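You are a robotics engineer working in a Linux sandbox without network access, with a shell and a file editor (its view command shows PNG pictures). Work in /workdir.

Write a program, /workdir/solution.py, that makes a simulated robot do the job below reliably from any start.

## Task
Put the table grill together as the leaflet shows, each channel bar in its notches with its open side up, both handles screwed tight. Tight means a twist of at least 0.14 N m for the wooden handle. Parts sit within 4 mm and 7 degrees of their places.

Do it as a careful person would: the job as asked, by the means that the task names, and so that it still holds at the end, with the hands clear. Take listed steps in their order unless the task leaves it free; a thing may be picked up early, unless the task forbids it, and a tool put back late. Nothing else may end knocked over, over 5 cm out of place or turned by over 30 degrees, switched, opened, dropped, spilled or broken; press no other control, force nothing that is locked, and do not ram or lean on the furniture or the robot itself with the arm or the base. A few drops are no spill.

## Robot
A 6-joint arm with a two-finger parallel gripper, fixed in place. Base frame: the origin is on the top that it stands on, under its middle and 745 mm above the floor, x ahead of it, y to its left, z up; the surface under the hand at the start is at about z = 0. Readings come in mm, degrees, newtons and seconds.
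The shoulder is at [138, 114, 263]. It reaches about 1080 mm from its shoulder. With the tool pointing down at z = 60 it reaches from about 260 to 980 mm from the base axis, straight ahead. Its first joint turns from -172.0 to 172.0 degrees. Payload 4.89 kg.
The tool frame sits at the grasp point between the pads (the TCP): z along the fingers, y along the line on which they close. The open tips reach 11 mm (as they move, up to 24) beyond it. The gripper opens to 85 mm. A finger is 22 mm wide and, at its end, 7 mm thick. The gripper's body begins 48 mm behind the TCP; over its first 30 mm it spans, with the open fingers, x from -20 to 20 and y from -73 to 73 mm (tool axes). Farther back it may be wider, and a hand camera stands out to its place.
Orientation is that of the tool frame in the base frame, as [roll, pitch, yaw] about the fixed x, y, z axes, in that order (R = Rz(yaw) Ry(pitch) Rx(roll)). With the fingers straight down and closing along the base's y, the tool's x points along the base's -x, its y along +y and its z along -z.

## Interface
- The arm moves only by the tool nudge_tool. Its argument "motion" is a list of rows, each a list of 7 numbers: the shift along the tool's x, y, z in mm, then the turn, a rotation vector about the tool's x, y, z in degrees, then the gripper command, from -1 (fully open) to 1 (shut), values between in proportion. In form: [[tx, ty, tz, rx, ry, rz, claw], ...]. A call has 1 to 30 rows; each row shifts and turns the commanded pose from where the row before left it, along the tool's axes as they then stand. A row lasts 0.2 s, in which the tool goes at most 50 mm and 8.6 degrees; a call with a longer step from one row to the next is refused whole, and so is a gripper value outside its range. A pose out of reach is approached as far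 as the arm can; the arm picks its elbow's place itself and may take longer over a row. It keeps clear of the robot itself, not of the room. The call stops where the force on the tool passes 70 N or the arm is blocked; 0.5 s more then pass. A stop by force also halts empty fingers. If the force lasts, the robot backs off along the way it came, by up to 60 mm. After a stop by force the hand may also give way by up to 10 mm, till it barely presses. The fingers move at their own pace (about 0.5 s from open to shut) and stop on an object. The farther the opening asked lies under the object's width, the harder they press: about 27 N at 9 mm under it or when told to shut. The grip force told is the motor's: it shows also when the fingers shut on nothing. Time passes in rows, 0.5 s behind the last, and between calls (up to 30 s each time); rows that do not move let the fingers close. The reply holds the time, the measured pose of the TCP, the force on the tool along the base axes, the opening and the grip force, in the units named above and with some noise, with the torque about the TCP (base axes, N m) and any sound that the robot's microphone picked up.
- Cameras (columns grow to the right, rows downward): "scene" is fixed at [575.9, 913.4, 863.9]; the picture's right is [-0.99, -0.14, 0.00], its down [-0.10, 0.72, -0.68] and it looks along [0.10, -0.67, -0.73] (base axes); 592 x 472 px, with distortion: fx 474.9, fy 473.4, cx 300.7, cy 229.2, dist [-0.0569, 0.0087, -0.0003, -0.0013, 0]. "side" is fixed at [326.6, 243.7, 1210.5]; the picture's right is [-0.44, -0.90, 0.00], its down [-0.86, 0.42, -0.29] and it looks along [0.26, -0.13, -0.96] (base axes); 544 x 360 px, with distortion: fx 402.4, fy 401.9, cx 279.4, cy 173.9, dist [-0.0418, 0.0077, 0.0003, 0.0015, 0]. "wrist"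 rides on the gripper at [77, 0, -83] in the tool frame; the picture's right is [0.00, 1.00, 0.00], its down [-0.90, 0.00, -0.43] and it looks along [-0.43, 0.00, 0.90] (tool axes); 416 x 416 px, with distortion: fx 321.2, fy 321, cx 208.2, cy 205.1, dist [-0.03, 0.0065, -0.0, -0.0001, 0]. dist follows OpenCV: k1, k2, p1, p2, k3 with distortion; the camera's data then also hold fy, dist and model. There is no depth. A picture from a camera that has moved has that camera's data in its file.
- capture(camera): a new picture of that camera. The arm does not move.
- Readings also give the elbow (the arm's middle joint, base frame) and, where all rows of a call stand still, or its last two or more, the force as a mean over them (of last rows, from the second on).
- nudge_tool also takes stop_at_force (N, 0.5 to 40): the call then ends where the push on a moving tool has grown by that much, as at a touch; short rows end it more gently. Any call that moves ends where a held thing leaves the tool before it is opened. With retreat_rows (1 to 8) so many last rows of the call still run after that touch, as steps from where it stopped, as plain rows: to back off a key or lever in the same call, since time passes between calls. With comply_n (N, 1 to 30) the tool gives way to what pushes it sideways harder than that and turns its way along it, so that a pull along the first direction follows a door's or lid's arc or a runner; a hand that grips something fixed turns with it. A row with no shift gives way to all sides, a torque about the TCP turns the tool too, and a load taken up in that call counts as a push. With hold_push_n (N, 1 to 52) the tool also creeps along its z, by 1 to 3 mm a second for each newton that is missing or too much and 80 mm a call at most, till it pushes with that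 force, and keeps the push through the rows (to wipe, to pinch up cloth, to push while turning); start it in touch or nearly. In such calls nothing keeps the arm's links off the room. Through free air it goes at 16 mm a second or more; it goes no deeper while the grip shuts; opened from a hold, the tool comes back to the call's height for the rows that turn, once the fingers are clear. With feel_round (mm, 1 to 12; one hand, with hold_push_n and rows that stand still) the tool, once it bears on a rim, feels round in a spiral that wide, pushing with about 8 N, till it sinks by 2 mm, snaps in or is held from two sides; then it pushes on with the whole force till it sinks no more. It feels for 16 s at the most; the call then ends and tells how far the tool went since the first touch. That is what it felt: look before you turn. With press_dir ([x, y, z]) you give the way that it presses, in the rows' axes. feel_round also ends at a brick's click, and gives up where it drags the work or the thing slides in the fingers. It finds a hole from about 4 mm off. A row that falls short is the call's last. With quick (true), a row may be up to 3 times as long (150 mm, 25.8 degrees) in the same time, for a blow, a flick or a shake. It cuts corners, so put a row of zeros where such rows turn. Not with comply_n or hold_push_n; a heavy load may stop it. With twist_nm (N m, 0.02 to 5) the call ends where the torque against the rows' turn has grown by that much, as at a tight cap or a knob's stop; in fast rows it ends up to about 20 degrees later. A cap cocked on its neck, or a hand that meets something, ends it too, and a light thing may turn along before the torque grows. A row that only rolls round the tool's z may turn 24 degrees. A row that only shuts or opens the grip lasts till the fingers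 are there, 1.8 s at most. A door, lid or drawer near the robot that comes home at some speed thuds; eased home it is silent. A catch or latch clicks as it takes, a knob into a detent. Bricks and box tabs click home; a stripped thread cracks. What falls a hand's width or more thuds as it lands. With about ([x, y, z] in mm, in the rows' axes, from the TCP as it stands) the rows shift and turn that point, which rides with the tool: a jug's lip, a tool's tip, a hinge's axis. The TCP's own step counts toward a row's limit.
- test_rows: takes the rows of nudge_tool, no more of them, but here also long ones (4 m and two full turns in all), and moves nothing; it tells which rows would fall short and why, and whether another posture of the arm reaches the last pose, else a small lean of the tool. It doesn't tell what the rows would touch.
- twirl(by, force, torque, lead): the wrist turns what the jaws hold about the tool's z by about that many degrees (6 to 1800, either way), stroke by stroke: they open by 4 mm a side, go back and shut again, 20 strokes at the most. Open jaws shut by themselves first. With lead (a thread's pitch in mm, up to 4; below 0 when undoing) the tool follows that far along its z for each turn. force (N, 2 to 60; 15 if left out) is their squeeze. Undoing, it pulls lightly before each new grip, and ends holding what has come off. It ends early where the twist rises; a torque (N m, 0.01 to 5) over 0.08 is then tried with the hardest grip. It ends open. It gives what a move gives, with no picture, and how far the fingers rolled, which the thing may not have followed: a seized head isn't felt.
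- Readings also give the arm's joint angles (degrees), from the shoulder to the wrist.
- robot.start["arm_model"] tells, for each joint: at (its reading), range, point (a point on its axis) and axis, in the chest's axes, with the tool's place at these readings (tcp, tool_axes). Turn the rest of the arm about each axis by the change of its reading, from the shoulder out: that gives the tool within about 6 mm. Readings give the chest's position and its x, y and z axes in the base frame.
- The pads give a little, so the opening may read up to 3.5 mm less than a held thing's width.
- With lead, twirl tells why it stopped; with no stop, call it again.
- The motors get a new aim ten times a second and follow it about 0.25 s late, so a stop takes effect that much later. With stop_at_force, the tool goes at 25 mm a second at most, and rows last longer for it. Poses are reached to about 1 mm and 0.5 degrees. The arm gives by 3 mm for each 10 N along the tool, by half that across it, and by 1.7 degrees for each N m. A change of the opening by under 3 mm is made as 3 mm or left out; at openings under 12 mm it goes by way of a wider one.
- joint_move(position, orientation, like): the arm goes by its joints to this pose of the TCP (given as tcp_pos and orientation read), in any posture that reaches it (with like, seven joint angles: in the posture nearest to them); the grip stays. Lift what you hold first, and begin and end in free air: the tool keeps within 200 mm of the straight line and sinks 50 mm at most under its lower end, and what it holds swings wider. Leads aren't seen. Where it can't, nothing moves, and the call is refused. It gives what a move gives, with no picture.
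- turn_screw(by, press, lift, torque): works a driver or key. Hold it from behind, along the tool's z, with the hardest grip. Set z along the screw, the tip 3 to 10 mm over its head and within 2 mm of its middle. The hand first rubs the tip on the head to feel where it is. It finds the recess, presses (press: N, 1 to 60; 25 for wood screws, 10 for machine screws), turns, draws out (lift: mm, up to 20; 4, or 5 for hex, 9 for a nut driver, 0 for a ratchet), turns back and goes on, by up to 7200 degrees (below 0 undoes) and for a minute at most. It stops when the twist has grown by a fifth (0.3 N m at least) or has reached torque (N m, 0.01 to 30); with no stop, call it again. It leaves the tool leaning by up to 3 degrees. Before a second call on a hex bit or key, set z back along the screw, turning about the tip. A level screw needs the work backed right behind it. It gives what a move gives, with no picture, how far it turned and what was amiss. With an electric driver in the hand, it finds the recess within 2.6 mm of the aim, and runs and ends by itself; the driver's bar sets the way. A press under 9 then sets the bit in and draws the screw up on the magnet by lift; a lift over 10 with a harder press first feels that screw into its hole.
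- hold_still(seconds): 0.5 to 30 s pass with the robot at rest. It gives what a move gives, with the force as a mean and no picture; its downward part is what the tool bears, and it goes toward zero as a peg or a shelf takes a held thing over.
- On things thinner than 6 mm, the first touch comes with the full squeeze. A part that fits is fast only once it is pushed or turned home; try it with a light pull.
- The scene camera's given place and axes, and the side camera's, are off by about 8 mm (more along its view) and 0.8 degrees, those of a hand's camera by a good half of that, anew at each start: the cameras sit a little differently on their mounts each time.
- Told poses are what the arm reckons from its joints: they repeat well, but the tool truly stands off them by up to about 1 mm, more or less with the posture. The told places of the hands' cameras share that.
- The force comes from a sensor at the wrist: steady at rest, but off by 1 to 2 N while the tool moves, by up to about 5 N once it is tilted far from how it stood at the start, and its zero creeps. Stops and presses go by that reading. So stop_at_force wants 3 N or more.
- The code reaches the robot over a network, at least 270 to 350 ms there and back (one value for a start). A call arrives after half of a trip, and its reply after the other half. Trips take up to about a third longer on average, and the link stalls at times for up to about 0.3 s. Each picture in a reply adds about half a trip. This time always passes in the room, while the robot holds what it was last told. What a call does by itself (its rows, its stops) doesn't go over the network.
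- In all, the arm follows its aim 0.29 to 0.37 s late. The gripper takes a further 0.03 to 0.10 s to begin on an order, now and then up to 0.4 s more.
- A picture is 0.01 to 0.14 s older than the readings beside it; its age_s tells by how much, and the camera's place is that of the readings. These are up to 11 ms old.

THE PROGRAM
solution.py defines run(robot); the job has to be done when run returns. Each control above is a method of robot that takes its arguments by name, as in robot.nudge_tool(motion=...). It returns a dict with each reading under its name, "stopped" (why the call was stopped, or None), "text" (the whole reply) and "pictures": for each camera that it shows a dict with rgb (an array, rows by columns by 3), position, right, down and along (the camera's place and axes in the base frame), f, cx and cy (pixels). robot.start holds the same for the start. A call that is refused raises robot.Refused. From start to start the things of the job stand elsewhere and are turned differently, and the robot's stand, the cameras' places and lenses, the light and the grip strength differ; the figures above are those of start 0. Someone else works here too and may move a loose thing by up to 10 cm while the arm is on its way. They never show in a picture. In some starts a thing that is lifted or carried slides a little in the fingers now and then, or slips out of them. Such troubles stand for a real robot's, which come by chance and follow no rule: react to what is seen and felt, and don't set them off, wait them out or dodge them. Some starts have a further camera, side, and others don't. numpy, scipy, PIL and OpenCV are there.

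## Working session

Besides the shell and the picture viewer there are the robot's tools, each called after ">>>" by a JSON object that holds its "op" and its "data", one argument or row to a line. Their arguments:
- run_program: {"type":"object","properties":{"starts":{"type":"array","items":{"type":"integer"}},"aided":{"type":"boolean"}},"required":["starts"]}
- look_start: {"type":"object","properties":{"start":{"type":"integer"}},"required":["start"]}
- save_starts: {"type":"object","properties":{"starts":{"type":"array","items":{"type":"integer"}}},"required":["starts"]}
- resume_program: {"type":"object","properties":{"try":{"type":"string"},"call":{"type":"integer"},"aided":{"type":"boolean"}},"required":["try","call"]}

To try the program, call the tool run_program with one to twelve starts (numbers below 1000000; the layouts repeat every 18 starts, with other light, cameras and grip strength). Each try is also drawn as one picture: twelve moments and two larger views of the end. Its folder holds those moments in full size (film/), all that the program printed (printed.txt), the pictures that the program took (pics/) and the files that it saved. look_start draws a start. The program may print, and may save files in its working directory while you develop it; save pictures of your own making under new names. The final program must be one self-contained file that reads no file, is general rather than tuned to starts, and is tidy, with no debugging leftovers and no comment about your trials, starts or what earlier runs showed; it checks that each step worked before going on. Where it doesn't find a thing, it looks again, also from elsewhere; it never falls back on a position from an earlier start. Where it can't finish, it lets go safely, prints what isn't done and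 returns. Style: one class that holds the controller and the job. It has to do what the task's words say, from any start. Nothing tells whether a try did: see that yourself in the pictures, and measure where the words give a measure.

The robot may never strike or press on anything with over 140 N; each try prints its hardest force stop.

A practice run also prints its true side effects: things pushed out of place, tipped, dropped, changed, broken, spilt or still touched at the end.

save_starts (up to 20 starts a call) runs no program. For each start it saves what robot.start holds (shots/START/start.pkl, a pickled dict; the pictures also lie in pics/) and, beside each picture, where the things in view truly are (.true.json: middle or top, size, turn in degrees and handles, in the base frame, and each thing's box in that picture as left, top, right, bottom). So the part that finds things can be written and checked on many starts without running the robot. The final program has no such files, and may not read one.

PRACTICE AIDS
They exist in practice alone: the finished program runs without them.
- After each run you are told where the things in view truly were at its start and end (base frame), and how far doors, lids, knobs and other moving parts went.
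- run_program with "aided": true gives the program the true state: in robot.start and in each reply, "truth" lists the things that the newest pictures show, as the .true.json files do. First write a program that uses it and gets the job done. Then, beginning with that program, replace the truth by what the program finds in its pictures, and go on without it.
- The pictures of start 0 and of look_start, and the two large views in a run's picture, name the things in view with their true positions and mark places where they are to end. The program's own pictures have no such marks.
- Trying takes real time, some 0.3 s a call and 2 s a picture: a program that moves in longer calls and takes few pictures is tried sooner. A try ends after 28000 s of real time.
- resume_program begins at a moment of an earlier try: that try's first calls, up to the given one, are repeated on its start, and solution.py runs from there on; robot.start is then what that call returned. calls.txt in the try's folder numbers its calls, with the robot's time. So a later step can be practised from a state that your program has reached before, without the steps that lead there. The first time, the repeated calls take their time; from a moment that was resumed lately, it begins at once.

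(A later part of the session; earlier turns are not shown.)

```bash
cd /workdir && cat src/c_vision.py src/d_room.py
```

```text
    # ------------------------------------------------------------------------------------- seeing

    @staticmethod
    def pose_of(picture):
        pose = frame(*picture["position"])
        pose[:3, :3] = Rotation.from_matrix(np.transpose([picture[k] for k in ("right", "down", "along")])).as_matrix()
        return pose

    def look(self, camera="wrist"):
        """A new picture with its camera's data."""
        picture = self.robot.capture(camera=camera)["pictures"][camera]
        logs = np.log(cv2.GaussianBlur(picture["rgb"].astype(np.float32), (0, 0), 0.7) + 8)
        shades = np.dstack([logs[..., 1], logs[..., 0] - logs[..., 1], logs[..., 1] - logs[..., 2]])
        view = SimpleNamespace(camera=camera, told=self.pose_of(picture), lens=picture, shades=shades,
                               clear=np.ones(logs.shape[:2], np.uint8))
        if camera == "wrist":
            view.clear = self.unhidden(view, self.tool() @ fingers(self.gap()), 14)
        return view

    def eye(self, view):
        """The true pose of a view's camera, as far as its mount is known."""
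        return view.told @ self.mounts[view.camera]

    def project(self, view, points, eye=None):
        """The pixels of points; those behind the camera land far outside the picture."""
        local = apply(inv(self.eye(view) if eye is None else eye), points)
        x, y = np.moveaxis(np.clip(local[..., :2] / np.maximum(local[..., 2:], 1e-3), -3, 3), -1, 0)
        lens, square = view.lens, x * x + y * y
        k1, k2, p1, p2 = lens["dist"][:4]
        gain = 1 + k1 * np.minimum(square, 1.5) + k2 * np.minimum(square, 1.5) ** 2
        return np.stack([lens["f"] * (x * gain + 2 * p1 * x * y + p2 * (square + 2 * x * x)) + lens["cx"],
                         lens["fy"] * (y * gain + 2 * p2 * x * y + p1 * (square + 2 * y * y)) + lens["cy"]], -1)

    def unhidden(self, view, shape, margin):
        """The mask of a view's pixels that neither the fingers nor this shape cover."""
        covered = np.zeros_like(view.clear)
        for one in shape:
            points = apply(one, CUBE)
            points = (points[:, None] + points[None]).reshape(-1, 3) / 2
            points = points[apply(inv(self.eye(view)), points)[:, 2] > 15]
            if len(points):
                cv2.fillConvexPoly(covered, cv2.convexHull(self.project(view, points).astype(np.int32)), 1)
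        return view.clear & ~cv2.dilate(covered, np.ones((2 * margin + 1,) * 2, np.uint8))

    @staticmethod
    def sample(image, pixels, method=cv2.INTER_LINEAR):
        return cv2.remap(image, pixels.astype(np.float32), None, method)

    def learn_tint(self, views):
        """Finds the table's hue in one camera: that of the warmest large area in the arm's reach."""
        floor = self.grid((self.shoulder[0], self.shoulder[1]), 850, 10)
        hues = np.vstack([self.sample(view.shades, self.project(view, floor), cv2.INTER_NEAREST)[
            self.sample(view.clear, self.project(view, floor), cv2.INTER_NEAREST) > 0] for view in views])[:, 1:]
        tint = hues[np.argsort(hues.sum(1))[int(0.7 * len(hues)):int(0.85 * len(hues))]].mean(0)
        for _ in range(4):
            tint = np.median(hues[norm(hues - tint, axis=1) < 0.08], axis=0)
        self.tints[views[0].camera] = tint

    def colours(self, view):
        """How much each pixel is grey, red, wood, brass or table, from 0 to 1."""
        red, yellow = np.moveaxis(view.shades[..., 1:] - self.tints[view.camera], -1, 0)
        return np.dstack([ramp(-red - yellow, 0.07, 0.19), ramp(red - 0.5 * yellow, 0.06, 0.18),
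                          ramp(yellow - 0.7 * abs(red), 0.03, 0.11), ramp(yellow, 0.33, 0.5),
                          ramp(-np.hypot(red, yellow), -0.1, -0.05)]).astype(np.float32)

    @staticmethod
    def grid(middle, reach, step):
        """A square of points on the table, rows along y and columns along x."""
        offsets = np.arange(-reach, reach + step / 2, step)
        x, y = np.meshgrid(middle[0] + offsets, middle[1] + offsets)
        return np.dstack([x, y, np.zeros_like(x)])

    def chart(self, views, masks, points):
        """The colours at these points, mostly from the steepest views; NaN where none shows them."""
        total = weights = 0
        for view, mask in zip(views, masks):
            pixels, rays = self.project(view, points), self.eye(view)[:3, 3] - points
            weight = self.sample(mask, pixels, cv2.INTER_NEAREST) * (rays[..., 2] / norm(rays, axis=-1)) ** 10
            total = total + weight[..., None].astype(np.float32) * self.sample(self.colours(view), pixels)
            weights = weights + weight[..., None].astype(np.float32)
        return total / np.where(weights > 0, weights, np.nan)

    def locate(self, kind, views, middle, reach, step, known=(), pull=0.0):
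        """The likely poses of things of one kind near a place, as (score, pose), the best first. The
        pull is what a score counts less for each mm from that place."""
        patches = LOOKS[kind]
        size = int(np.ceil(max(np.hypot(max(map(abs, p[2:4])), max(map(abs, p[4:6]))) for p in patches) / step))
        points = self.grid(middle, reach + size * step, step)
        masks = [self.unhidden(view, self.solid(known), 2) for view in views]
        charts = {z: np.nan_to_num(self.chart(views, masks, points + [0, 0, z]), nan=0.3)
                  for z in {patch[1] for patch in patches}}
        best, yaws = np.full(points.shape[:2], -1.0, np.float32), np.zeros(points.shape[:2])
        local = self.grid((0, 0), size * step, step)
        for yaw in np.arange(0, 360 / len(variants(kind, np.eye(4))), np.clip(130 / size, 3, 6)):
            x, y, _ = np.moveaxis(apply(frame(rz=-yaw), local) / step, -1, 0)
            kernels = {}
            for colour, z, x0, x1, y0, y1, weight in patches:
                inside = (ramp(np.minimum(x - x0 / step, x1 / step - x), -0.5, 0.5)
                          * ramp(np.minimum(y - y0 / step, y1 / step - y), -0.5, 0.5))
                kernels[colour, z] = kernels.get((colour, z), 0) + weight * inside / inside.sum()
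            score = sum(cv2.filter2D(charts[z][..., colour], -1, kernel.astype(np.float32))
                        for (colour, z), kernel in kernels.items())
            yaws[score > best] = yaw
            best = np.maximum(best, score)
        found = []
        best[abs(points[..., :2] - middle[:2]).max(-1) > reach] = -1
        while best.max() > 0.3 and len(found) < 16:
            cell = np.unravel_index((best - pull * norm(points[..., :2] - middle[:2], axis=-1)).argmax(), best.shape)
            pose = frame(*points[cell], rz=yaws[cell])
            found.append((float(best[cell]), pose))
            best[(abs(apply(inv(pose), points)[..., :2]) < EXTENTS[kind][:2] + 6).all(-1)] = -1
        return found

    def edge_profiles(self, kind, pose, view, others, offsets):
        """For each visible point on a thing's edges: the picture's edge strength across that edge,
        and how far the edge moves with the six steps of the thing and the six of the camera."""
        eye, (local, directions) = self.eye(view), EDGES[kind]
        points = apply(pose, local)
        pixels = self.project(view, points)
        along = self.project(view, apply(pose, local + directions)) - pixels
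        mask = cv2.erode(view.clear, np.ones((7, 7), np.uint8), borderValue=0)
        seen = self.sample(mask, pixels[None], cv2.INTER_NEAREST)[0] > 0
        seen &= norm(along, axis=1) * norm(points - eye[:3, 3], axis=1) > 0.3 * view.lens["f"]
        seen[seen] = ~hidden_by(np.vstack([pose @ SHAPES[kind], others]), eye[:3, 3], points[seen])
        if not seen.any():
            return np.zeros((0, len(offsets))), np.zeros((0, 12))
        local, points, pixels = local[seen], points[seen], pixels[seen]
        along = along[seen] / norm(along[seen], axis=1, keepdims=True)
        across = along[:, ::-1] * [1, -1]
        lines = pixels[:, None] + offsets[:, None] * across[:, None]
        shades = sum(self.sample(view.shades, lines + k * along[:, None], cv2.INTER_CUBIC) for k in (-1.5, 0, 1.5)) / 3
        strength = norm(np.gradient(shades, offsets, axis=1) * [1, 3, 3], axis=-1)
        strength = strength / (strength + 0.08) * self.sample(mask, lines, cv2.INTER_NEAREST)
        moved = [self.project(view, apply(stepped(pose, step), local)) for step in 0.1 * np.eye(6)]
        moved += [self.project(view, points, stepped(eye, step)) for step in 0.1 * np.eye(6)]
        return strength, ((np.array(moved) - pixels) * across).sum(-1).T / 0.1

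    def fit(self, kind, pose, views, spread, others=(), mount_spread=(0,) * 6):
        """Moves a thing, within about the spread of its six steps, until its edges lie on those in
        the views; with a mount spread, the camera's mount is corrected too. Gives the pose and how
        well the edges agree, from 0 to 1."""
        spread, camera = np.r_[spread, mount_spread], views[0].camera
        mount, others = self.mounts[camera], self.solid(others)
        state, result, agreement = np.zeros(12), pose, 0.0
        for reach, blurs in ((40, (5, 2.5, 1.2)), (8, (1.2,))):
            offsets = np.arange(-reach, reach + 0.1, 0.5)
            strength, slopes = map(np.vstack, zip(*[self.edge_profiles(kind, result, view, others, offsets)
                                                    for view in views]))
            if len(strength) < 12:
                break
            change, agreement = self.align(strength, slopes * spread, offsets, state, blurs)
            state = state + change
            result = stepped(pose, (state * spread)[:6])
            self.mounts[camera] = stepped(mount, (state * spread)[6:])
        return result, agreement

    @staticmethod
    def align(strength, slopes, offsets, state, blurs):
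        """The change of the state (in spreads) that brings most edge points onto strong edges."""
        rows, change = np.arange(len(strength)), np.zeros(len(state))

        def columns(shifts):
            return np.clip(np.rint(2 * (shifts - offsets[0])).astype(int), 0, len(offsets) - 1)

        _, gains, directions = np.linalg.svd(slopes, full_matrices=False)
        for blur in blurs:
            soft = gaussian_filter1d(strength, 2 * blur, axis=1) - 0.5 * gaussian_filter1d(strength, 6 * blur, axis=1)
            for direction in 3 * list(directions[gains > 1]):
                pace = min(0.3 * blur / abs(slopes @ direction).max(), 0.2)
                trials = change + np.outer(np.arange(-40, 41) * pace, direction)
                scores = soft[rows, columns(trials @ slopes.T)].sum(1) - 0.15 * ((state + trials) ** 2).sum(1)
                change = trials[scores.argmax()]
        before, after = np.roll(strength, 1, axis=1), np.roll(strength, -1, axis=1)
        peaks = strength * ((strength > before) & (strength >= after))
        places = offsets + 0.25 * (after - before) / np.maximum(2 * strength - before - after, 1e-6)
        for width in (1.5, 1.2, 1.0, 0.8, 0.8, 0.8):
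            votes = peaks * np.exp(-0.5 * ((offsets - (slopes @ change)[:, None]) / width) ** 2)
            weights, targets = 0.5 * votes.max(1) ** 2, places[rows, votes.argmax(1)]
            change = np.linalg.solve(slopes.T * weights @ slopes + np.eye(len(state)),
                                     slopes.T @ (weights * np.where(weights > 1e-4, targets, 0)) - state)
        return change, float(votes.max(1).mean())

    def is_upset(self, thing, views):
        """Tells whether a thing is a bar that shows no pair of bright rims, as it would with its open side up."""
        x, y = np.meshgrid(np.arange(-75, 75), np.arange(-16, 16.1, 0.5))
        contrasts = []
        for view in views if thing.kind == "bar" else ():
            pixels = self.project(view, apply(thing.pose, np.dstack([x, y, np.full(x.shape, 16)])))
            profiles = self.sample(view.shades, pixels, cv2.INTER_CUBIC)[..., 0].reshape(len(y), 10, -1).mean(-1)
            seen = self.sample(view.clear, pixels, cv2.INTER_NEAREST).reshape(len(y), 10, -1).all((0, 2))
            rims = cv2.dilate(cv2.morphologyEx(profiles, cv2.MORPH_TOPHAT, np.ones((11, 1))), np.ones((3, 1)))
            if seen.any():
                contrasts.append(np.median(np.minimum(rims[:-31], rims[31:]).max(0)[seen]))
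        return bool(max(contrasts, default=1) < 0.12)

    @staticmethod
    def solid(things):
        """The shape that these things make together."""
        return np.vstack([np.zeros((0, 4, 4))] + [thing.pose @ SHAPES[thing.kind] for thing in things])

    # ----------------------------------------------------------------------------------- the room

    def bare_table(self, views):
        """The cells of the room's chart in which these views show the table's top."""
        bare = self.chart(views, [view.clear for view in views], self.floor)[..., TABLE] > 0.5
        return cv2.morphologyEx(bare.astype(np.uint8), cv2.MORPH_OPEN, np.ones((3, 3)))

    def measure_table(self, bare):
        """Finds the table's outline, as a flat box, round its bare parts and the robot's foot. A wall may
        stand at any edge, though neither close to the shoulder nor where the cook stands, in front of the
        firebox; the leeway is each cell's distance from such walls."""
        wide = cv2.morphologyEx(bare, cv2.MORPH_OPEN, np.ones((6, 6)))
        _, areas, sizes, _ = cv2.connectedComponentsWithStats(cv2.dilate(wide, np.ones((15, 15))))
        if len(sizes) < 2:
            raise RuntimeError("no table in sight")
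        top = (areas == 1 + sizes[1:, cv2.CC_STAT_AREA].argmax()) & (wide > 0) | (norm(self.floor, axis=-1) < 100)
        middle, (length, width), angle = cv2.minAreaRect(self.floor[top][:, :2].astype(np.float32))
        self.table = frame(*middle, rz=angle) @ box(-length / 2, length / 2, -width / 2, width / 2, -1, 1)
        cells = apply(inv(self.table), self.floor)
        insets = [(1 - side * cells[..., axis]) * size / 2 for (axis, size), side in product(enumerate((length, width)), (-1, 1))]
        shoulder = self.cells(self.shoulder)
        cook = self.cells((self.firebox.pose @ frame(y=-800) if self.firebox else self.tool())[:3, 3])
        self.leeway = np.min([inset + max(0, 275 - inset[shoulder], 80 - inset[cook]) for inset in insets], axis=0)

    def room_around(self, things):
        """How far each cell of the chart lies from these things' outlines."""
        spaces = [(abs(apply(inv(thing.pose), self.floor))[..., :2] - EXTENTS[thing.kind][:2]).max(-1)
                  for thing in things]
        return np.min(spaces, axis=0)

    def chart_heights(self, bare):
        """Gives a height to all that covers the table and is no part of the kit: the broader, the taller.
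        What is very broad, like the leaflet, is taken to lean back from its front edge. What was free before
        stays free, as the growing grill hides more and more of the table."""
        on_table = abs(apply(inv(self.table), self.floor)).max(-1) < 1
        covered = (on_table & (bare == 0) & (self.room_around(self.things) > 25)).astype(np.uint8)
        covered = cv2.morphologyEx(covered, cv2.MORPH_OPEN, np.ones((3, 3)))
        covered = cv2.morphologyEx(covered, cv2.MORPH_CLOSE, np.ones((5, 5)))
        depths = CELL * cv2.distanceTransform(covered, cv2.DIST_L2, 5)
        count, areas = cv2.connectedComponents(covered)
        x, y, _ = np.moveaxis(apply(inv(self.firebox.pose), self.floor), -1, 0)
        heights, foot = np.zeros(bare.shape, np.float32), norm(self.floor, axis=-1) < 340
        for area in (areas == index for index in range(1, count)):
            heights[area] = min(TALLEST, 4 * depths[area].max())
            if np.ptp(x[area]) > 300 and y[area].mean() > 0 and foot[area].mean() < 0.5:
                fronts = np.where(abs(x[area][:, None] - x[area]) < 20, y[area], np.inf).min(1)
                heights[area] = np.minimum(TALLEST, 2 * (y[area] - fronts))
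        heights[foot] = np.minimum(heights[foot], 135)
        self.heights = np.minimum(self.heights, cv2.dilate(heights, np.ones((3, 3))))

    def cells(self, points):
        """The indices of the chart's cells under these points."""
        index = np.clip(np.rint((points[..., :2] - self.floor[0, 0, :2]) / CELL).astype(int), 0, len(self.floor) - 1)
        return index[..., 1], index[..., 0]

    def body(self, joints, gap, load=None):
        """For each posture, points on the arm, the hand and its load."""
        hand = hand_points(round(gap)) if load is None else np.vstack([hand_points(round(gap)), load])
        links = links_for(joints, self.shoulder)
        return np.concatenate([apply(link, own) for link, own in zip(links, [*LIMBS, hand])], axis=-2)

    def clearance(self, joints, gap, things, load=None, leeway=15):
        """For each posture, how far the arm, the hand and the points of its load stay from the room
        and from these things; none, if they come nearer to a wall than the leeway."""
        points = self.body(joints, gap, load)
        cells = self.cells(points)
        space = np.where(self.leeway[cells] > leeway, points[..., 2] - self.heights[cells], -np.inf)
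        low = points[..., 2] < 200
        points, nearest = points[low], space[low]
        for thing in things:
            local = apply(inv(thing.pose), points)
            near = (abs(local) < EXTENTS[thing.kind] + 30).all(-1)
            nearest[near] = np.minimum(nearest[near], distance_to(SHAPES[thing.kind], local[near]))
        space[low] = nearest
        return space.min(-1)
```

```bash
cd /workdir && cat src/e_motion.py
```

```text
    # ------------------------------------------------------------------------------------- moving

    def rows(self, path):
        return [[*steps(start, end).tolist(), self.claw] for start, end in pairwise([self.tool(), *path])]

    def follow(self, path, **options):
        """Moves through these poses, one for each row, and checks that the load is still there."""
        self.reading = self.robot.nudge_tool(motion=self.rows(path), **options)
        if self.held and self.gap() < max(self.held.width - 5, self.held.width / 2):
            self.held = None
            raise RuntimeError("it slipped out of the fingers")

    def set_gap(self, gap):
        self.claw = float(1 - 2 * gap / 85)
        self.follow([self.tool()])

    def glide(self, poses, speed=42.0):
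        """Goes through a series of poses, starting and ending gently."""
        strides = np.array([steps(start, end) for start, end in pairwise(poses)])
        rows = np.r_[0, np.maximum(norm(strides[:, :3], axis=1) / speed, norm(strides[:, 3:], axis=1) / 7).cumsum()]
        for begin, end in pairwise(np.linspace(0, rows[-1], 2 + int(rows[-1] / 26))):
            ticks = np.arange(int(end - begin) + 4) + 0.5
            pace = np.minimum(1, np.minimum(ticks / 2.5, ticks[::-1] / 3.5))
            places = np.interp(begin + (end - begin) * pace.cumsum() / pace.sum(), rows, range(len(rows))) * (1 - 1e-9)
            path = [stepped(poses[int(place)], place % 1 * strides[int(place)]) for place in places]
            self.follow(path)
            if self.reading["stopped"] or distance(self.tool(), path[-1]) > 10:
                raise RuntimeError(f"the arm did not arrive: {self.reading['stopped'] or 'out of reach'}")

    def feel_towards(self, goal, pace, force):
        """Moves straight towards a pose by so many mm for each row, and tells whether it touched."""
        start = self.tool()
        count = 1 + int(distance(start, goal) / pace)
        path = [stepped(start, share * steps(start, goal)) for share in np.arange(1, count + 1) / count]
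        for first in range(0, count, 30):
            self.follow(path[first:first + 30], stop_at_force=force)
            if self.reading["stopped"]:
                return True
        return False

    def can_follow(self, joints):
        """Asks the robot whether it could go through these postures without meeting itself."""
        joints = joints[np.linspace(0, len(joints) - 1, min(len(joints), 30)).round().astype(int)]
        return "fall short" not in self.robot.test_rows(motion=self.rows(links_for(joints, self.shoulder)[-1]))["text"]

    def can_reach(self, pose, height=0):
        """Asks the robot whether it could come down to a pose from that height above it."""
        here, above, there = joints_for(np.array([self.tool(), raised(pose, height), pose]), self.shoulder)
        return self.can_follow(np.vstack([np.linspace(here, above, 13)[1:], there]))

    def ascent(self, pose, level, scatter):
        """The postures that raise a pose to a level, drawn in or out as far as the reach requires, and
        aside at random by about the scatter."""
        outward = (pose[:2, 3] - self.shoulder[:2]) / norm(pose[:2, 3] - self.shoulder[:2])
        rise, reaches = max(0, level - pose[2, 3]), np.arange(-240, 241, 15)
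        shifts = np.outer(reaches, outward) + self.random.normal(0, scatter, 2)
        shares = np.linspace(0, 1, 1 + int(np.ceil((rise + 2 * scatter) / 15)))
        joints = joints_for(frame(*np.multiply.outer(shifts.T, shares ** 2), rise * shares) @ pose, self.shoulder)
        return joints[np.argmin(strain(joints[:, -1]) + abs(reaches) / 20)]

    def travel(self, goal):
        """Goes to a pose in free air: up, across at the lowest level that is clear, and down."""
        start, held = self.tool(), self.held
        load = held and np.vstack(apply(frame(ry=np.array([-SWING, 0, SWING])) @ inv(held.grasp), EDGES[held.thing.kind][0][::5]))
        things = self.others(held and held.thing)
        ends = joints_for(np.array([start, goal]), self.shoulder)
        if not np.isfinite(ends).all():
            raise RuntimeError("the place is out of reach")
        leeway = min(30, self.leeway[self.cells(self.body(ends, self.gap(), load))].min() - 12)
        clearance = partial(self.clearance, gap=self.gap(), things=things, load=load, leeway=leeway)
        margins = np.minimum(clearance(ends), 12) - 3
        for scatter, level in product((0, 30, 60, 60, 90, 120), range(int(min(start[2, 3], goal[2, 3])), 640, 35)):
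            up, down = self.ascent(start, level, scatter), self.ascent(goal, level, scatter)[::-1]
            if not np.isfinite(np.vstack([up, down])).all():
                continue
            across = np.linspace(up[-1], down[0], 2 + int(abs(down[0] - up[-1]) @ JOINT_SWEEP / 35))
            bow = self.random.normal(0, scatter / 8) * np.sin(np.linspace(0, np.pi, len(across)))
            across[:, 1:3] += np.outer(bow, (1, -1)) * ramp(len(across), 3, 10)
            legs = [leg for leg in ((up, margins[0]), (across, 25), (down, margins[1])) if np.ptp(leg[0], axis=0).max() > 0.1]
            if (all(clearance(joints).min() >= margin for joints, margin in legs)
                    and self.can_follow(np.vstack([up, across, down]))):
                for joints, _ in legs:
                    self.glide(links_for(joints, self.shoulder)[-1])
                return
        raise RuntimeError("no free way for the arm")

    # ----------------------------------------------------------------------------------- planning

    def doubt(self, count):
        """Random costs that grow with each setback, so that a new attempt goes another way."""
        return self.random.uniform(0, 0.8 * min(self.setbacks, 4), count)

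    def look_at(self, point, reach, unlike=(), side=(0, 0, 1)):
        """Takes a picture of a point from that far away, as nearly from the given side as the arm can,
        and from elsewhere than these views."""
        lean, bearing, roll = combinations((0, 12, 24, 36, 48), range(0, 360, 30), range(0, 360, 30))
        eyes = frame(*point, ry=lean, rz=bearing) @ frame(z=reach, rx=180, rz=roll - bearing) @ frame(rx=-6)
        poses = eyes @ inv(self.camera)
        joints = joints_for(poses, self.shoulder)
        aside = np.degrees(np.arccos(np.minimum(1, (eyes[:, :3, 3] - point) @ side / reach)))
        costs = np.where(bearing > 30 * lean, np.inf, aside / 12) + 3 * strain(joints) + self.doubt(len(poses))
        costs += np.nan_to_num(abs(joints - joints_for(self.tool(), self.shoulder)).max(-1) / 50)
        for view in unlike:
            costs += 5 * ramp(distance(eyes, view.told), 0.55 * reach, 0)
            costs += 2 * ramp(np.vecdot(eyes[:, :3, 0], view.told[:3, 0]), 0, 1)
        if self.gap() < 80:
            self.set_gap(85)
        for index in np.argsort(costs)[:np.isfinite(costs).sum()]:
            if self.clearance(joints[index], 85, self.things, leeway=45) > 35 and self.can_reach(poses[index]):
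                self.travel(poses[index])
                return self.look()
        raise RuntimeError("no place to look from")

    def effort(self, poses):
        """The cost of the postures in which the tool comes down to these poses."""
        strains = [strain(joints_for(raised(poses, height), self.shoulder)) for height in (0, 50)]
        return np.where(poses[..., 2, 2] < -0.2, 2 * np.maximum(*strains) + 7 * (1 + poses[..., 2, 2]), np.inf)

    def tightness(self, pose, gap, things):
        """The cost of coming down to a pose with little room for the hand; infinite with none."""
        space = self.clearance(joints_for(raised(pose, np.r_[0:20:4, 20:51:5]), self.shoulder), gap, things).min()
        return 3 * ramp(space, 4, 0) ** 2 if space > 0.3 else np.inf

    def plan(self, thing, targets, extras=0.0, limit=np.inf):
        """The best way to grip a thing and the best of the target poses to take it to, each of which
        may have an extra cost; None if there is none under the limit."""
        ways = GRIPS[thing.kind]
        costs = ways.cost + self.effort(thing.pose @ ways.approach) + self.doubt(len(ways))
        for pose in self.mishaps:
            costs += 5 * ramp(norm((thing.pose @ ways.approach - pose) * [60, 60, 60, 1], axis=(1, 2)), 40, 10)
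        ways, costs = ways[costs < limit], costs[costs < limit]
        totals = costs[:, None] + self.effort(targets @ ways.hold[:, None]) + extras
        best = None
        for i in np.argsort(totals.min(1, initial=np.inf)):
            if totals[i].min() >= limit:
                break
            pick = thing.pose @ ways[i].approach
            totals[i] += self.tightness(pick, ways[i].opening, self.things)
            for j in np.argsort(totals[i])[:40]:
                if totals[i, j] >= limit:
                    break
                place = targets[j] @ ways[i].hold
                total = totals[i, j] + self.tightness(place, ways[i].release, self.others(thing))
                if total < limit and self.can_reach(pick, 50) and self.can_reach(place, 50):
                    best, limit = (ways[i], targets[j]), total - 0.2
        return best

    def free_spots(self, thing, kind):
        """Poses on the bare table, in easy reach, for a thing that is then of this kind; and their costs."""
        on_table = abs(apply(inv(self.table), self.floor)).max(-1) < 0.97
        room = np.minimum(CELL * cv2.distanceTransform((on_table & (self.heights == 0)).astype(np.uint8), cv2.DIST_L2, 5),
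                          self.room_around(self.others(thing)))
        cells = self.floor[::4, ::4]
        cells = cells[(room[::4, ::4] > 40) & (abs(norm(cells[..., :2] - self.shoulder[:2], axis=-1) - 570) < 190)]
        spots = frame(cells[:, :1], cells[:, 1:2], rz=np.arange(0, 360, 30)).reshape(-1, 4, 4)
        outline = combinations(np.linspace(-1, 1, 9), (-1, 1), (0,)).T * EXTENTS[kind]
        space = room[self.cells(apply(spots, outline))].min(-1)
        costs = distance(spots, thing.pose) / 400 + 4 * ramp(space, 110, 30)
        costs += self.effort(spots[:, None] @ frame(z=40, rx=180, rz=np.array([0, 180]))).min(1)
        best = [index for index in np.argsort(costs) if space[index] > 30][:240]
        return spots[best], costs[best]
```

```bash
cd /workdir && cat src/f_job.py
```

```text
    # ------------------------------------------------------------------------------------ finding

    def sweep(self):
        """Takes pictures of all the table that is in reach, from high up."""
        counts = np.ceil(2 * norm(self.table[:3, :2], axis=0) / 350).astype(int)
        x, y = combinations(*[(2 * np.arange(count) + 1) / count - 1 for count in counts])
        stations = list(apply(self.table, np.c_[x, y, 0 * x]))
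        views = []
        while stations:
            station = stations.pop(int(np.argmin(norm(stations - self.tool()[:3, 3], axis=1))))
            outward = (station - self.shoulder) * [1, 1, 0]
            if norm(outward) > 150:
                try:
                    views.append(self.look_at(station + outward * (np.clip(norm(outward), 300, 980) / norm(outward) - 1), 500))
                except RuntimeError as problem:
                    print(f"part of the table was not seen: {problem}")
        if not views:
            raise RuntimeError("the table cannot be seen")
        return views

    def survey(self, views):
        """Finds the firebox and every part that is not yet on it, and charts what else is in the way."""
        bare = self.bare_table(views)
        self.measure_table(bare)
        self.things = [thing for thing in self.things if self.firebox is thing or self.firebox is thing.base]
        middle, reach = self.table[:3, 3], abs(self.table[:2, :2]).sum(1).max()
        for kind, count in (("firebox", 1), ("rack", 1), ("pan", 1), ("gutter", 1), ("bar", 8), ("handle", 2), ("upright", 2)):
            count -= sum(thing.kind == kind or (kind in HANDLES and thing.kind in HANDLES) for thing in self.things)
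            found = self.locate(kind, views, middle, reach, 3 if kind in HANDLES else 4, self.things) if count > 0 else []
            for score, pose in [one for one in found if abs(apply(inv(self.table), one[1][None, :3, 3])).max() < 1][:count]:
                if score > SURE:
                    self.adopt(self.add(kind, pose), views)
        if self.firebox is None:
            raise RuntimeError("the firebox was not found")
        self.chart_heights(bare)

    def adopt(self, thing, views):
        """Takes in a newly found thing, and what stands in it."""
        if thing.kind == "firebox":
            self.firebox = thing
        if thing.kind not in HANDLES:
            self.measure(thing, views, [5, 5, 0, 0, 0, 2])
        if thing.kind == "rack":
            for kind, slot in RACK_SLOTS:
                pose, agreement = self.fit(kind, thing.pose @ slot, views, [12, 1, 0, 1, 0, 0.5], self.things)
                if agreement > CLEAR_EDGES:
                    self.add(kind, pose, thing)

    def view_firebox(self, count):
        """Takes so many pictures of the firebox: two from above its ends, the others aslant."""
        views = []
        for x in (88, -88, 0, 0, 0)[:count]:
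            views.append(self.look_at(apply(self.firebox.pose, np.array([[x, 0, 60]]))[0], 310, views))
        return views

    def calibrate(self):
        """Measures the firebox and the hand camera's mount together."""
        for _ in range(2):
            views, mount = self.view_firebox(5), self.mounts["wrist"]
            if [self.measure(self.firebox, views, [5, 5, 0, 0, 0, 1.5], [4, 4, 5, 0.5, 0.5, 0.5], least)
                    for least in (CLEAR_EDGES, SHARP_EDGES)][-1]:
                return
            self.mounts["wrist"] = mount
            self.find(self.firebox)
        raise RuntimeError("the firebox could not be measured")

    def measure(self, thing, views, spread, mount_spread=(0,) * 6, least=CLEAR_EDGES):
        """Corrects a thing's pose from views in which it is expected, and tells whether it is there."""
        pose, agreement = self.fit(thing.kind, thing.pose, views, spread, self.others(thing), mount_spread)
        if agreement > least:
            self.relocate(thing, pose)
        return agreement > least

    def sight(self, thing, view):
        """Finds a thing again in a view, even if it has been moved; tells whether it did."""
        if thing.base is not None:
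            return self.measure(thing.base, [view], [2, 2, 0, 0, 0, 1]) and self.measure(thing, [view], [4, 1, 0.5, 0.5, 0.5, 0.5])
        known = [other for other in self.others(thing) if other.base is not thing]
        found = self.locate(thing.kind, [view], thing.pose[:3, 3], 125, 1.5 if thing.kind in HANDLES else 2.5, known, 0.001)
        if not found or found[0][0] < SURE:
            return False
        self.relocate(thing, min(variants(thing.kind, found[0][1]), key=lambda pose: abs(steps(thing.pose, pose)[5])))
        thing.upset = self.is_upset(thing, [view])
        return thing.kind in HANDLES or thing.upset or self.measure(thing, [view], [3, 3, 0, 0, 0, 2])

    def find(self, thing):
        """Goes to look at a thing, if need be from several sides; what stands on edge is seen aslant."""
        views, side = [], (thing.base.pose @ frame(rx=30) if thing.base else thing.pose)[:3, 2]
        for reach in (170 + 1.2 * EXTENTS[thing.kind][0], 400, 400):
            views.append(self.look_at(thing.pose[:3, 3] + [0, 0, EXTENTS[thing.kind][2] / 2], reach, views, side))
            if self.sight(thing, views[-1]):
                return
        raise RuntimeError(f"the {thing.kind} is not where it was")

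    def is_there(self, thing, view):
        """Tells whether a close view, which may show little or nothing of it, agrees with a thing's place."""
        if thing.base is None and thing is not self.firebox:
            inside = EXTENTS[thing.kind] * combinations(np.linspace(-0.9, 0.9, 19), (-0.5, 0, 0.5), (0.4,)).T
            bare = self.chart([view], [view.clear], apply(thing.pose, inside)[None])[..., TABLE]
            if (bare > 0.5).sum() > 0.3 * np.isfinite(bare).sum():
                return False
        if thing.kind in HANDLES or thing.upset:
            return True
        _, agreement = self.fit(thing.kind, thing.pose, [view], [1.5, 1.5, 0.5, 0, 0, 0.4], self.others(thing))
        return not 0 < agreement < CLEAR_EDGES

    # ----------------------------------------------------------------------------------- handling

    def lift(self, height):
        """Raises the hand, and stops if what it holds is caught."""
        if self.feel_towards(raised(self.tool(), height), 4, 10):
            raise RuntimeError("something holds it down")

    def pick(self, thing, way):
        """Grips a thing and lifts it; tells whether it was still there."""
        goal = thing.pose @ way.approach
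        self.set_gap(way.opening)
        self.travel(raised(goal, 50))
        if not self.is_there(thing, self.look()):
            self.setbacks += 1
            return False
        self.mishaps.append(goal)
        if self.feel_towards(goal, 4, 6) and distance(self.tool(), goal) > 3:
            raise RuntimeError("the fingers met something")
        grasp = way.hold @ inv(way.approach) @ inv(thing.pose) @ self.tool()
        grasp[:3, :3] = way.hold[:3, :3]
        self.set_gap(0)
        if abs(self.gap() - way.width) > min(3, way.width / 2):
            raise RuntimeError("the fingers did not shut on it")
        self.mishaps.pop()
        self.held = SimpleNamespace(thing=thing, grasp=grasp, width=way.width, release=way.release)
        if thing.base is not self.firebox:
            thing.home = thing.pose, thing.base
        self.lift(45)
        thing.base = None
        return True

    def let_go(self, base):
        """Leaves the held thing on a base, and draws the fingers off it."""
        held, self.held = self.held, None
        held.thing.pose, held.thing.base = self.tool() @ inv(held.grasp), base
        self.set_gap(held.release)
        self.feel_towards(self.tool() @ frame(z=-15), 4, 10)
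        self.lift(35)

    def bring_over(self, target):
        """Carries the held thing to above a pose, and gives the tool's pose down there."""
        goal = target @ self.held.grasp
        self.travel(raised(goal, 45 + EXTENTS[self.held.thing.kind][0] * np.sin(np.radians(SWING))))
        return goal

    def lower(self, goal, slack, search):
        """Lowers the held thing towards a pose of the tool. If it stays more than the slack above it, the
        hand pushes it level and may then search for the way in. Gives the height that remains."""
        def height():
            return self.tool()[2, 3] - goal[2, 3]

        if not (self.feel_towards(raised(goal, 14), 4, 5) or self.feel_towards(raised(goal, -9), 1.5, 4)):
            raise RuntimeError("there is nothing under it")
        if height() > slack:
            self.feel_towards(raised(goal, -9), 1.5, 9)
        before = 45
        while search and slack < height() < before - 1.5:
            before = height()
            self.follow([self.tool()] * 5, hold_push_n=8, feel_round=5, press_dir=(-self.tool()[2, :3]).tolist())
        return height()

    def put_down(self, target, base=None):
        """Sets the held thing down on the table or in the rack."""
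        thing = self.held.thing
        self.lower(self.bring_over(target), 5, base is not None)
        self.let_go(base)
        thing.pose = target

    def hover(self, seat):
        """Brings the held thing over its seat, checks that the firebox is there, and gives the tool's pose at the seat."""
        held = self.held
        goal, view = self.bring_over(self.firebox.pose @ seat), self.look()
        held.thing.pose = self.tool() @ inv(held.grasp)
        if not self.is_there(self.firebox, view):
            raise RuntimeError("the firebox is not where it was")
        return goal

    def insert(self, seat):
        """Lowers the held part into its seat and lets go; tells whether it was felt to go right in."""
        thing = self.held.thing
        for aside, enough in ((0, 6), (2, 6), (-2, 7), (0, 9)):
            # A bar finds its notches by its own weight; searching would shake the others out of place.
            height = self.lower(self.hover(seat @ frame(y=aside)), 2, thing.kind != "bar")
            if height < enough:
                self.let_go(self.firebox)
                return abs(height) < 2 or self.touch_top(thing, self.firebox.pose @ seat) < 2.2
            self.lift(45 - height)
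        raise RuntimeError("it does not go in")

    def touch_top(self, thing, place):
        """Feels with the fingertips how far a thing stands above its place."""
        gap = max(0, GRIPS[thing.kind].width.min() - 9)
        poses = variants(thing.kind, place) @ frame(z=EXTENTS[thing.kind][2] + fingertip(gap), rx=180)
        goal = poses[self.effort(poses).argmin()]
        self.set_gap(gap)
        self.travel(raised(goal, 30))
        touched = self.feel_towards(raised(goal, -5), 1.5, 4)
        height = self.tool()[2, 3] - goal[2, 3]
        self.lift(35)
        if not touched:
            thing.base = None
            raise RuntimeError(f"the {thing.kind} is not on the firebox")
        thing.pose[2, 3] = place[2, 3] + height
        return height

    def screw_on(self, seat):
        """Sets the held handle on its stud and screws it tight."""
        thing, goal = self.held.thing, self.hover(seat)
        if self.lower(goal, 7.5, True) > 7.5:
            raise RuntimeError("the handle did not find its stud")
        self.held = None
        thing.pose, thing.base = self.firebox.pose @ seat, self.firebox
        turned, tight = 0, False
        for _ in range(5):
            self.reading = self.robot.twirl(by=720, force=15, torque=0.25, lead=1.25)
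            turned += self.reading["fingers rolled"]
            tight = "twist" in str(self.reading["stopped"]) and turned > 540
            if tight:
                break
            if self.reading["stopped"]:  # it has jammed too soon, so the thread is started anew
                self.reading, turned = self.robot.twirl(by=-turned - 90, force=30, lead=-1.25), 0
        self.set_gap(44)
        self.lift(45)
        return tight

    def check_firebox(self):
        """Measures the firebox anew, and gives the views of it."""
        views = self.view_firebox(2)
        if not self.measure(self.firebox, views, [2, 2, 0, 0, 0, 0.7], least=SHARP_EDGES):
            raise RuntimeError("the firebox is not where it was")
        return views

    def is_seated(self, thing, seat, felt, views):
        """Tells whether a part sits in its seat. One that was felt to go home can be off only lengthwise."""
        if thing.kind in HANDLES:
            return felt
        if felt:
            thing.pose = self.firebox.pose @ seat
        if not self.measure(thing, views, [3, 0.5, 0.5, 0.3, 0.2 if felt else 1, 0.2]):
            thing.base = None
            raise RuntimeError(f"the {thing.kind} is not on the firebox")
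        thing.upset, error = self.is_upset(thing, views), steps(self.firebox.pose @ seat, thing.pose)[0]
        if felt:
            thing.pose = self.firebox.pose @ seat @ frame(error)
        return felt and not thing.upset and abs(error) < 2.2

    def advance(self, kind, seat):
        """Moves one part of this kind on towards its seat, and tells whether it now sits there."""
        loose = [thing for thing in self.things if thing.seat is None and thing.kind in (HANDLES if kind in HANDLES else [kind])]
        if not loose:
            raise RuntimeError("none is in sight")
        thing = loose[np.argmin([norm(one.pose[:3, 3] - self.shoulder) / 150 - 9 * (one.base is self.firebox) - 6 * (one.kind == "upright")
                                 for one in loose] + self.doubt(len(loose)))]
        if thing.base is not self.firebox:
            self.find(thing)
        ready = thing.kind == kind and not thing.upset
        direct = ready and self.plan(thing, variants(kind, self.firebox.pose @ seat), limit=DIRECT[kind])
        if direct:
            way, target = direct
            seat = inv(self.firebox.pose) @ target
            if self.pick(thing, way):
                felt = self.screw_on(seat) if kind == "upright" else self.insert(seat)
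                thing.seat = seat if self.is_seated(thing, seat, felt, self.check_firebox()) else None
            return thing.seat is not None
        self.move_closer(thing)
        return False

    def move_closer(self, thing):
        """Puts a thing down where it is easy to grip. If that can be done at once, a handle is stood up and
        an upset bar is tipped onto its next side."""
        turns = [("upright", STAND_UP)] * (thing.kind == "handle") + [("bar", TIPPED)] * thing.upset
        for kind, turn in [*turns, (thing.kind, frame())]:
            spots, costs = self.free_spots(thing, kind)
            plan = self.plan(thing, spots @ turn, costs)
            if plan:
                if self.pick(thing, plan[0]):
                    self.put_down(plan[1])
                    thing.kind, thing.pose = kind, plan[1] @ inv(turn)
                return
        raise RuntimeError(f"there is no way to grip the {thing.kind}")

    def gather(self):
        """Fetches a bar that the arm reaches only lying low, while the grill is not yet in its way;
        tells whether that work is over."""
        far = [thing for thing in self.things if thing.kind == "bar" and norm((thing.pose[:3, 3] - self.shoulder)[:2]) > 1000]
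        if not far or self.setbacks > 2:
            return True
        self.find(far[0])
        self.move_closer(far[0])
        return False

    def free_hand(self):
        """Puts back what the hand holds, or else sets it down where it is, and raises the hand."""
        if self.held and self.held.thing.base is None:
            with suppress(*self.failures):
                self.lift(30)
                self.put_down(*self.held.thing.home)
        if self.held:
            self.feel_towards(raised(self.tool(), -self.tool()[2, 3]), 3, 12)
            self.let_go(self.held.thing.base)
        elif self.tool()[2, 3] < 200:
            self.set_gap(min(85, self.gap() + 8))
            self.lift(45)

    def take_stock(self):
        """Gets to know the table, the kit and the hand camera, at the start and after a setback."""
        if self.firebox is None:
            view = self.look("scene")
            self.learn_tint([view])
            self.measure_table(self.bare_table([view]))
            self.things, self.heights = [], np.full(self.leeway.shape, TALLEST)
        views = self.sweep()
        self.learn_tint(views)
        if self.firebox is None:
            self.survey(views)
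        self.calibrate()
        self.survey(views)

    def persist(self, name, action):
        """Repeats an action until it tells that it is done; tells whether it came to that."""
        self.setbacks = 0
        for _ in range(ATTEMPTS):
            try:
                if self.lost:
                    self.free_hand()
                    self.take_stock()
                    self.lost = False
                if action():
                    return True
            except self.failures as problem:
                print(f"{name}: {problem}")
                self.setbacks, self.lost = self.setbacks + 1, True
        return False

    def review(self):
        """Looks the grill over, and notes the bars that have crept along their notches."""
        views = self.check_firebox()
        for thing in self.things:
            if thing.kind == "bar" and thing.seat is not None and not self.is_seated(thing, thing.seat, True, views):
                thing.seat = None
        return True

    def steps_left(self):
        taken = [thing.seat for thing in self.things if thing.seat is not None]
        return [step for step in STEPS if not any(distance(step[2], seat) < 1 for seat in taken)]

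    def run(self):
        self.persist("getting ready", self.gather)
        for _ in range(3):
            if not all(self.persist(name, partial(self.advance, kind, seat)) for name, kind, seat in self.steps_left()):
                break
            if self.persist("the last look", self.review) and not self.steps_left():
                print("the grill is put together")
                return
        with suppress(*self.failures):
            self.free_hand()
        print("not done:", ", ".join(step[0] for step in self.steps_left()) or "the last look")


def run(robot):
    GrillAssembly(robot).run()
```

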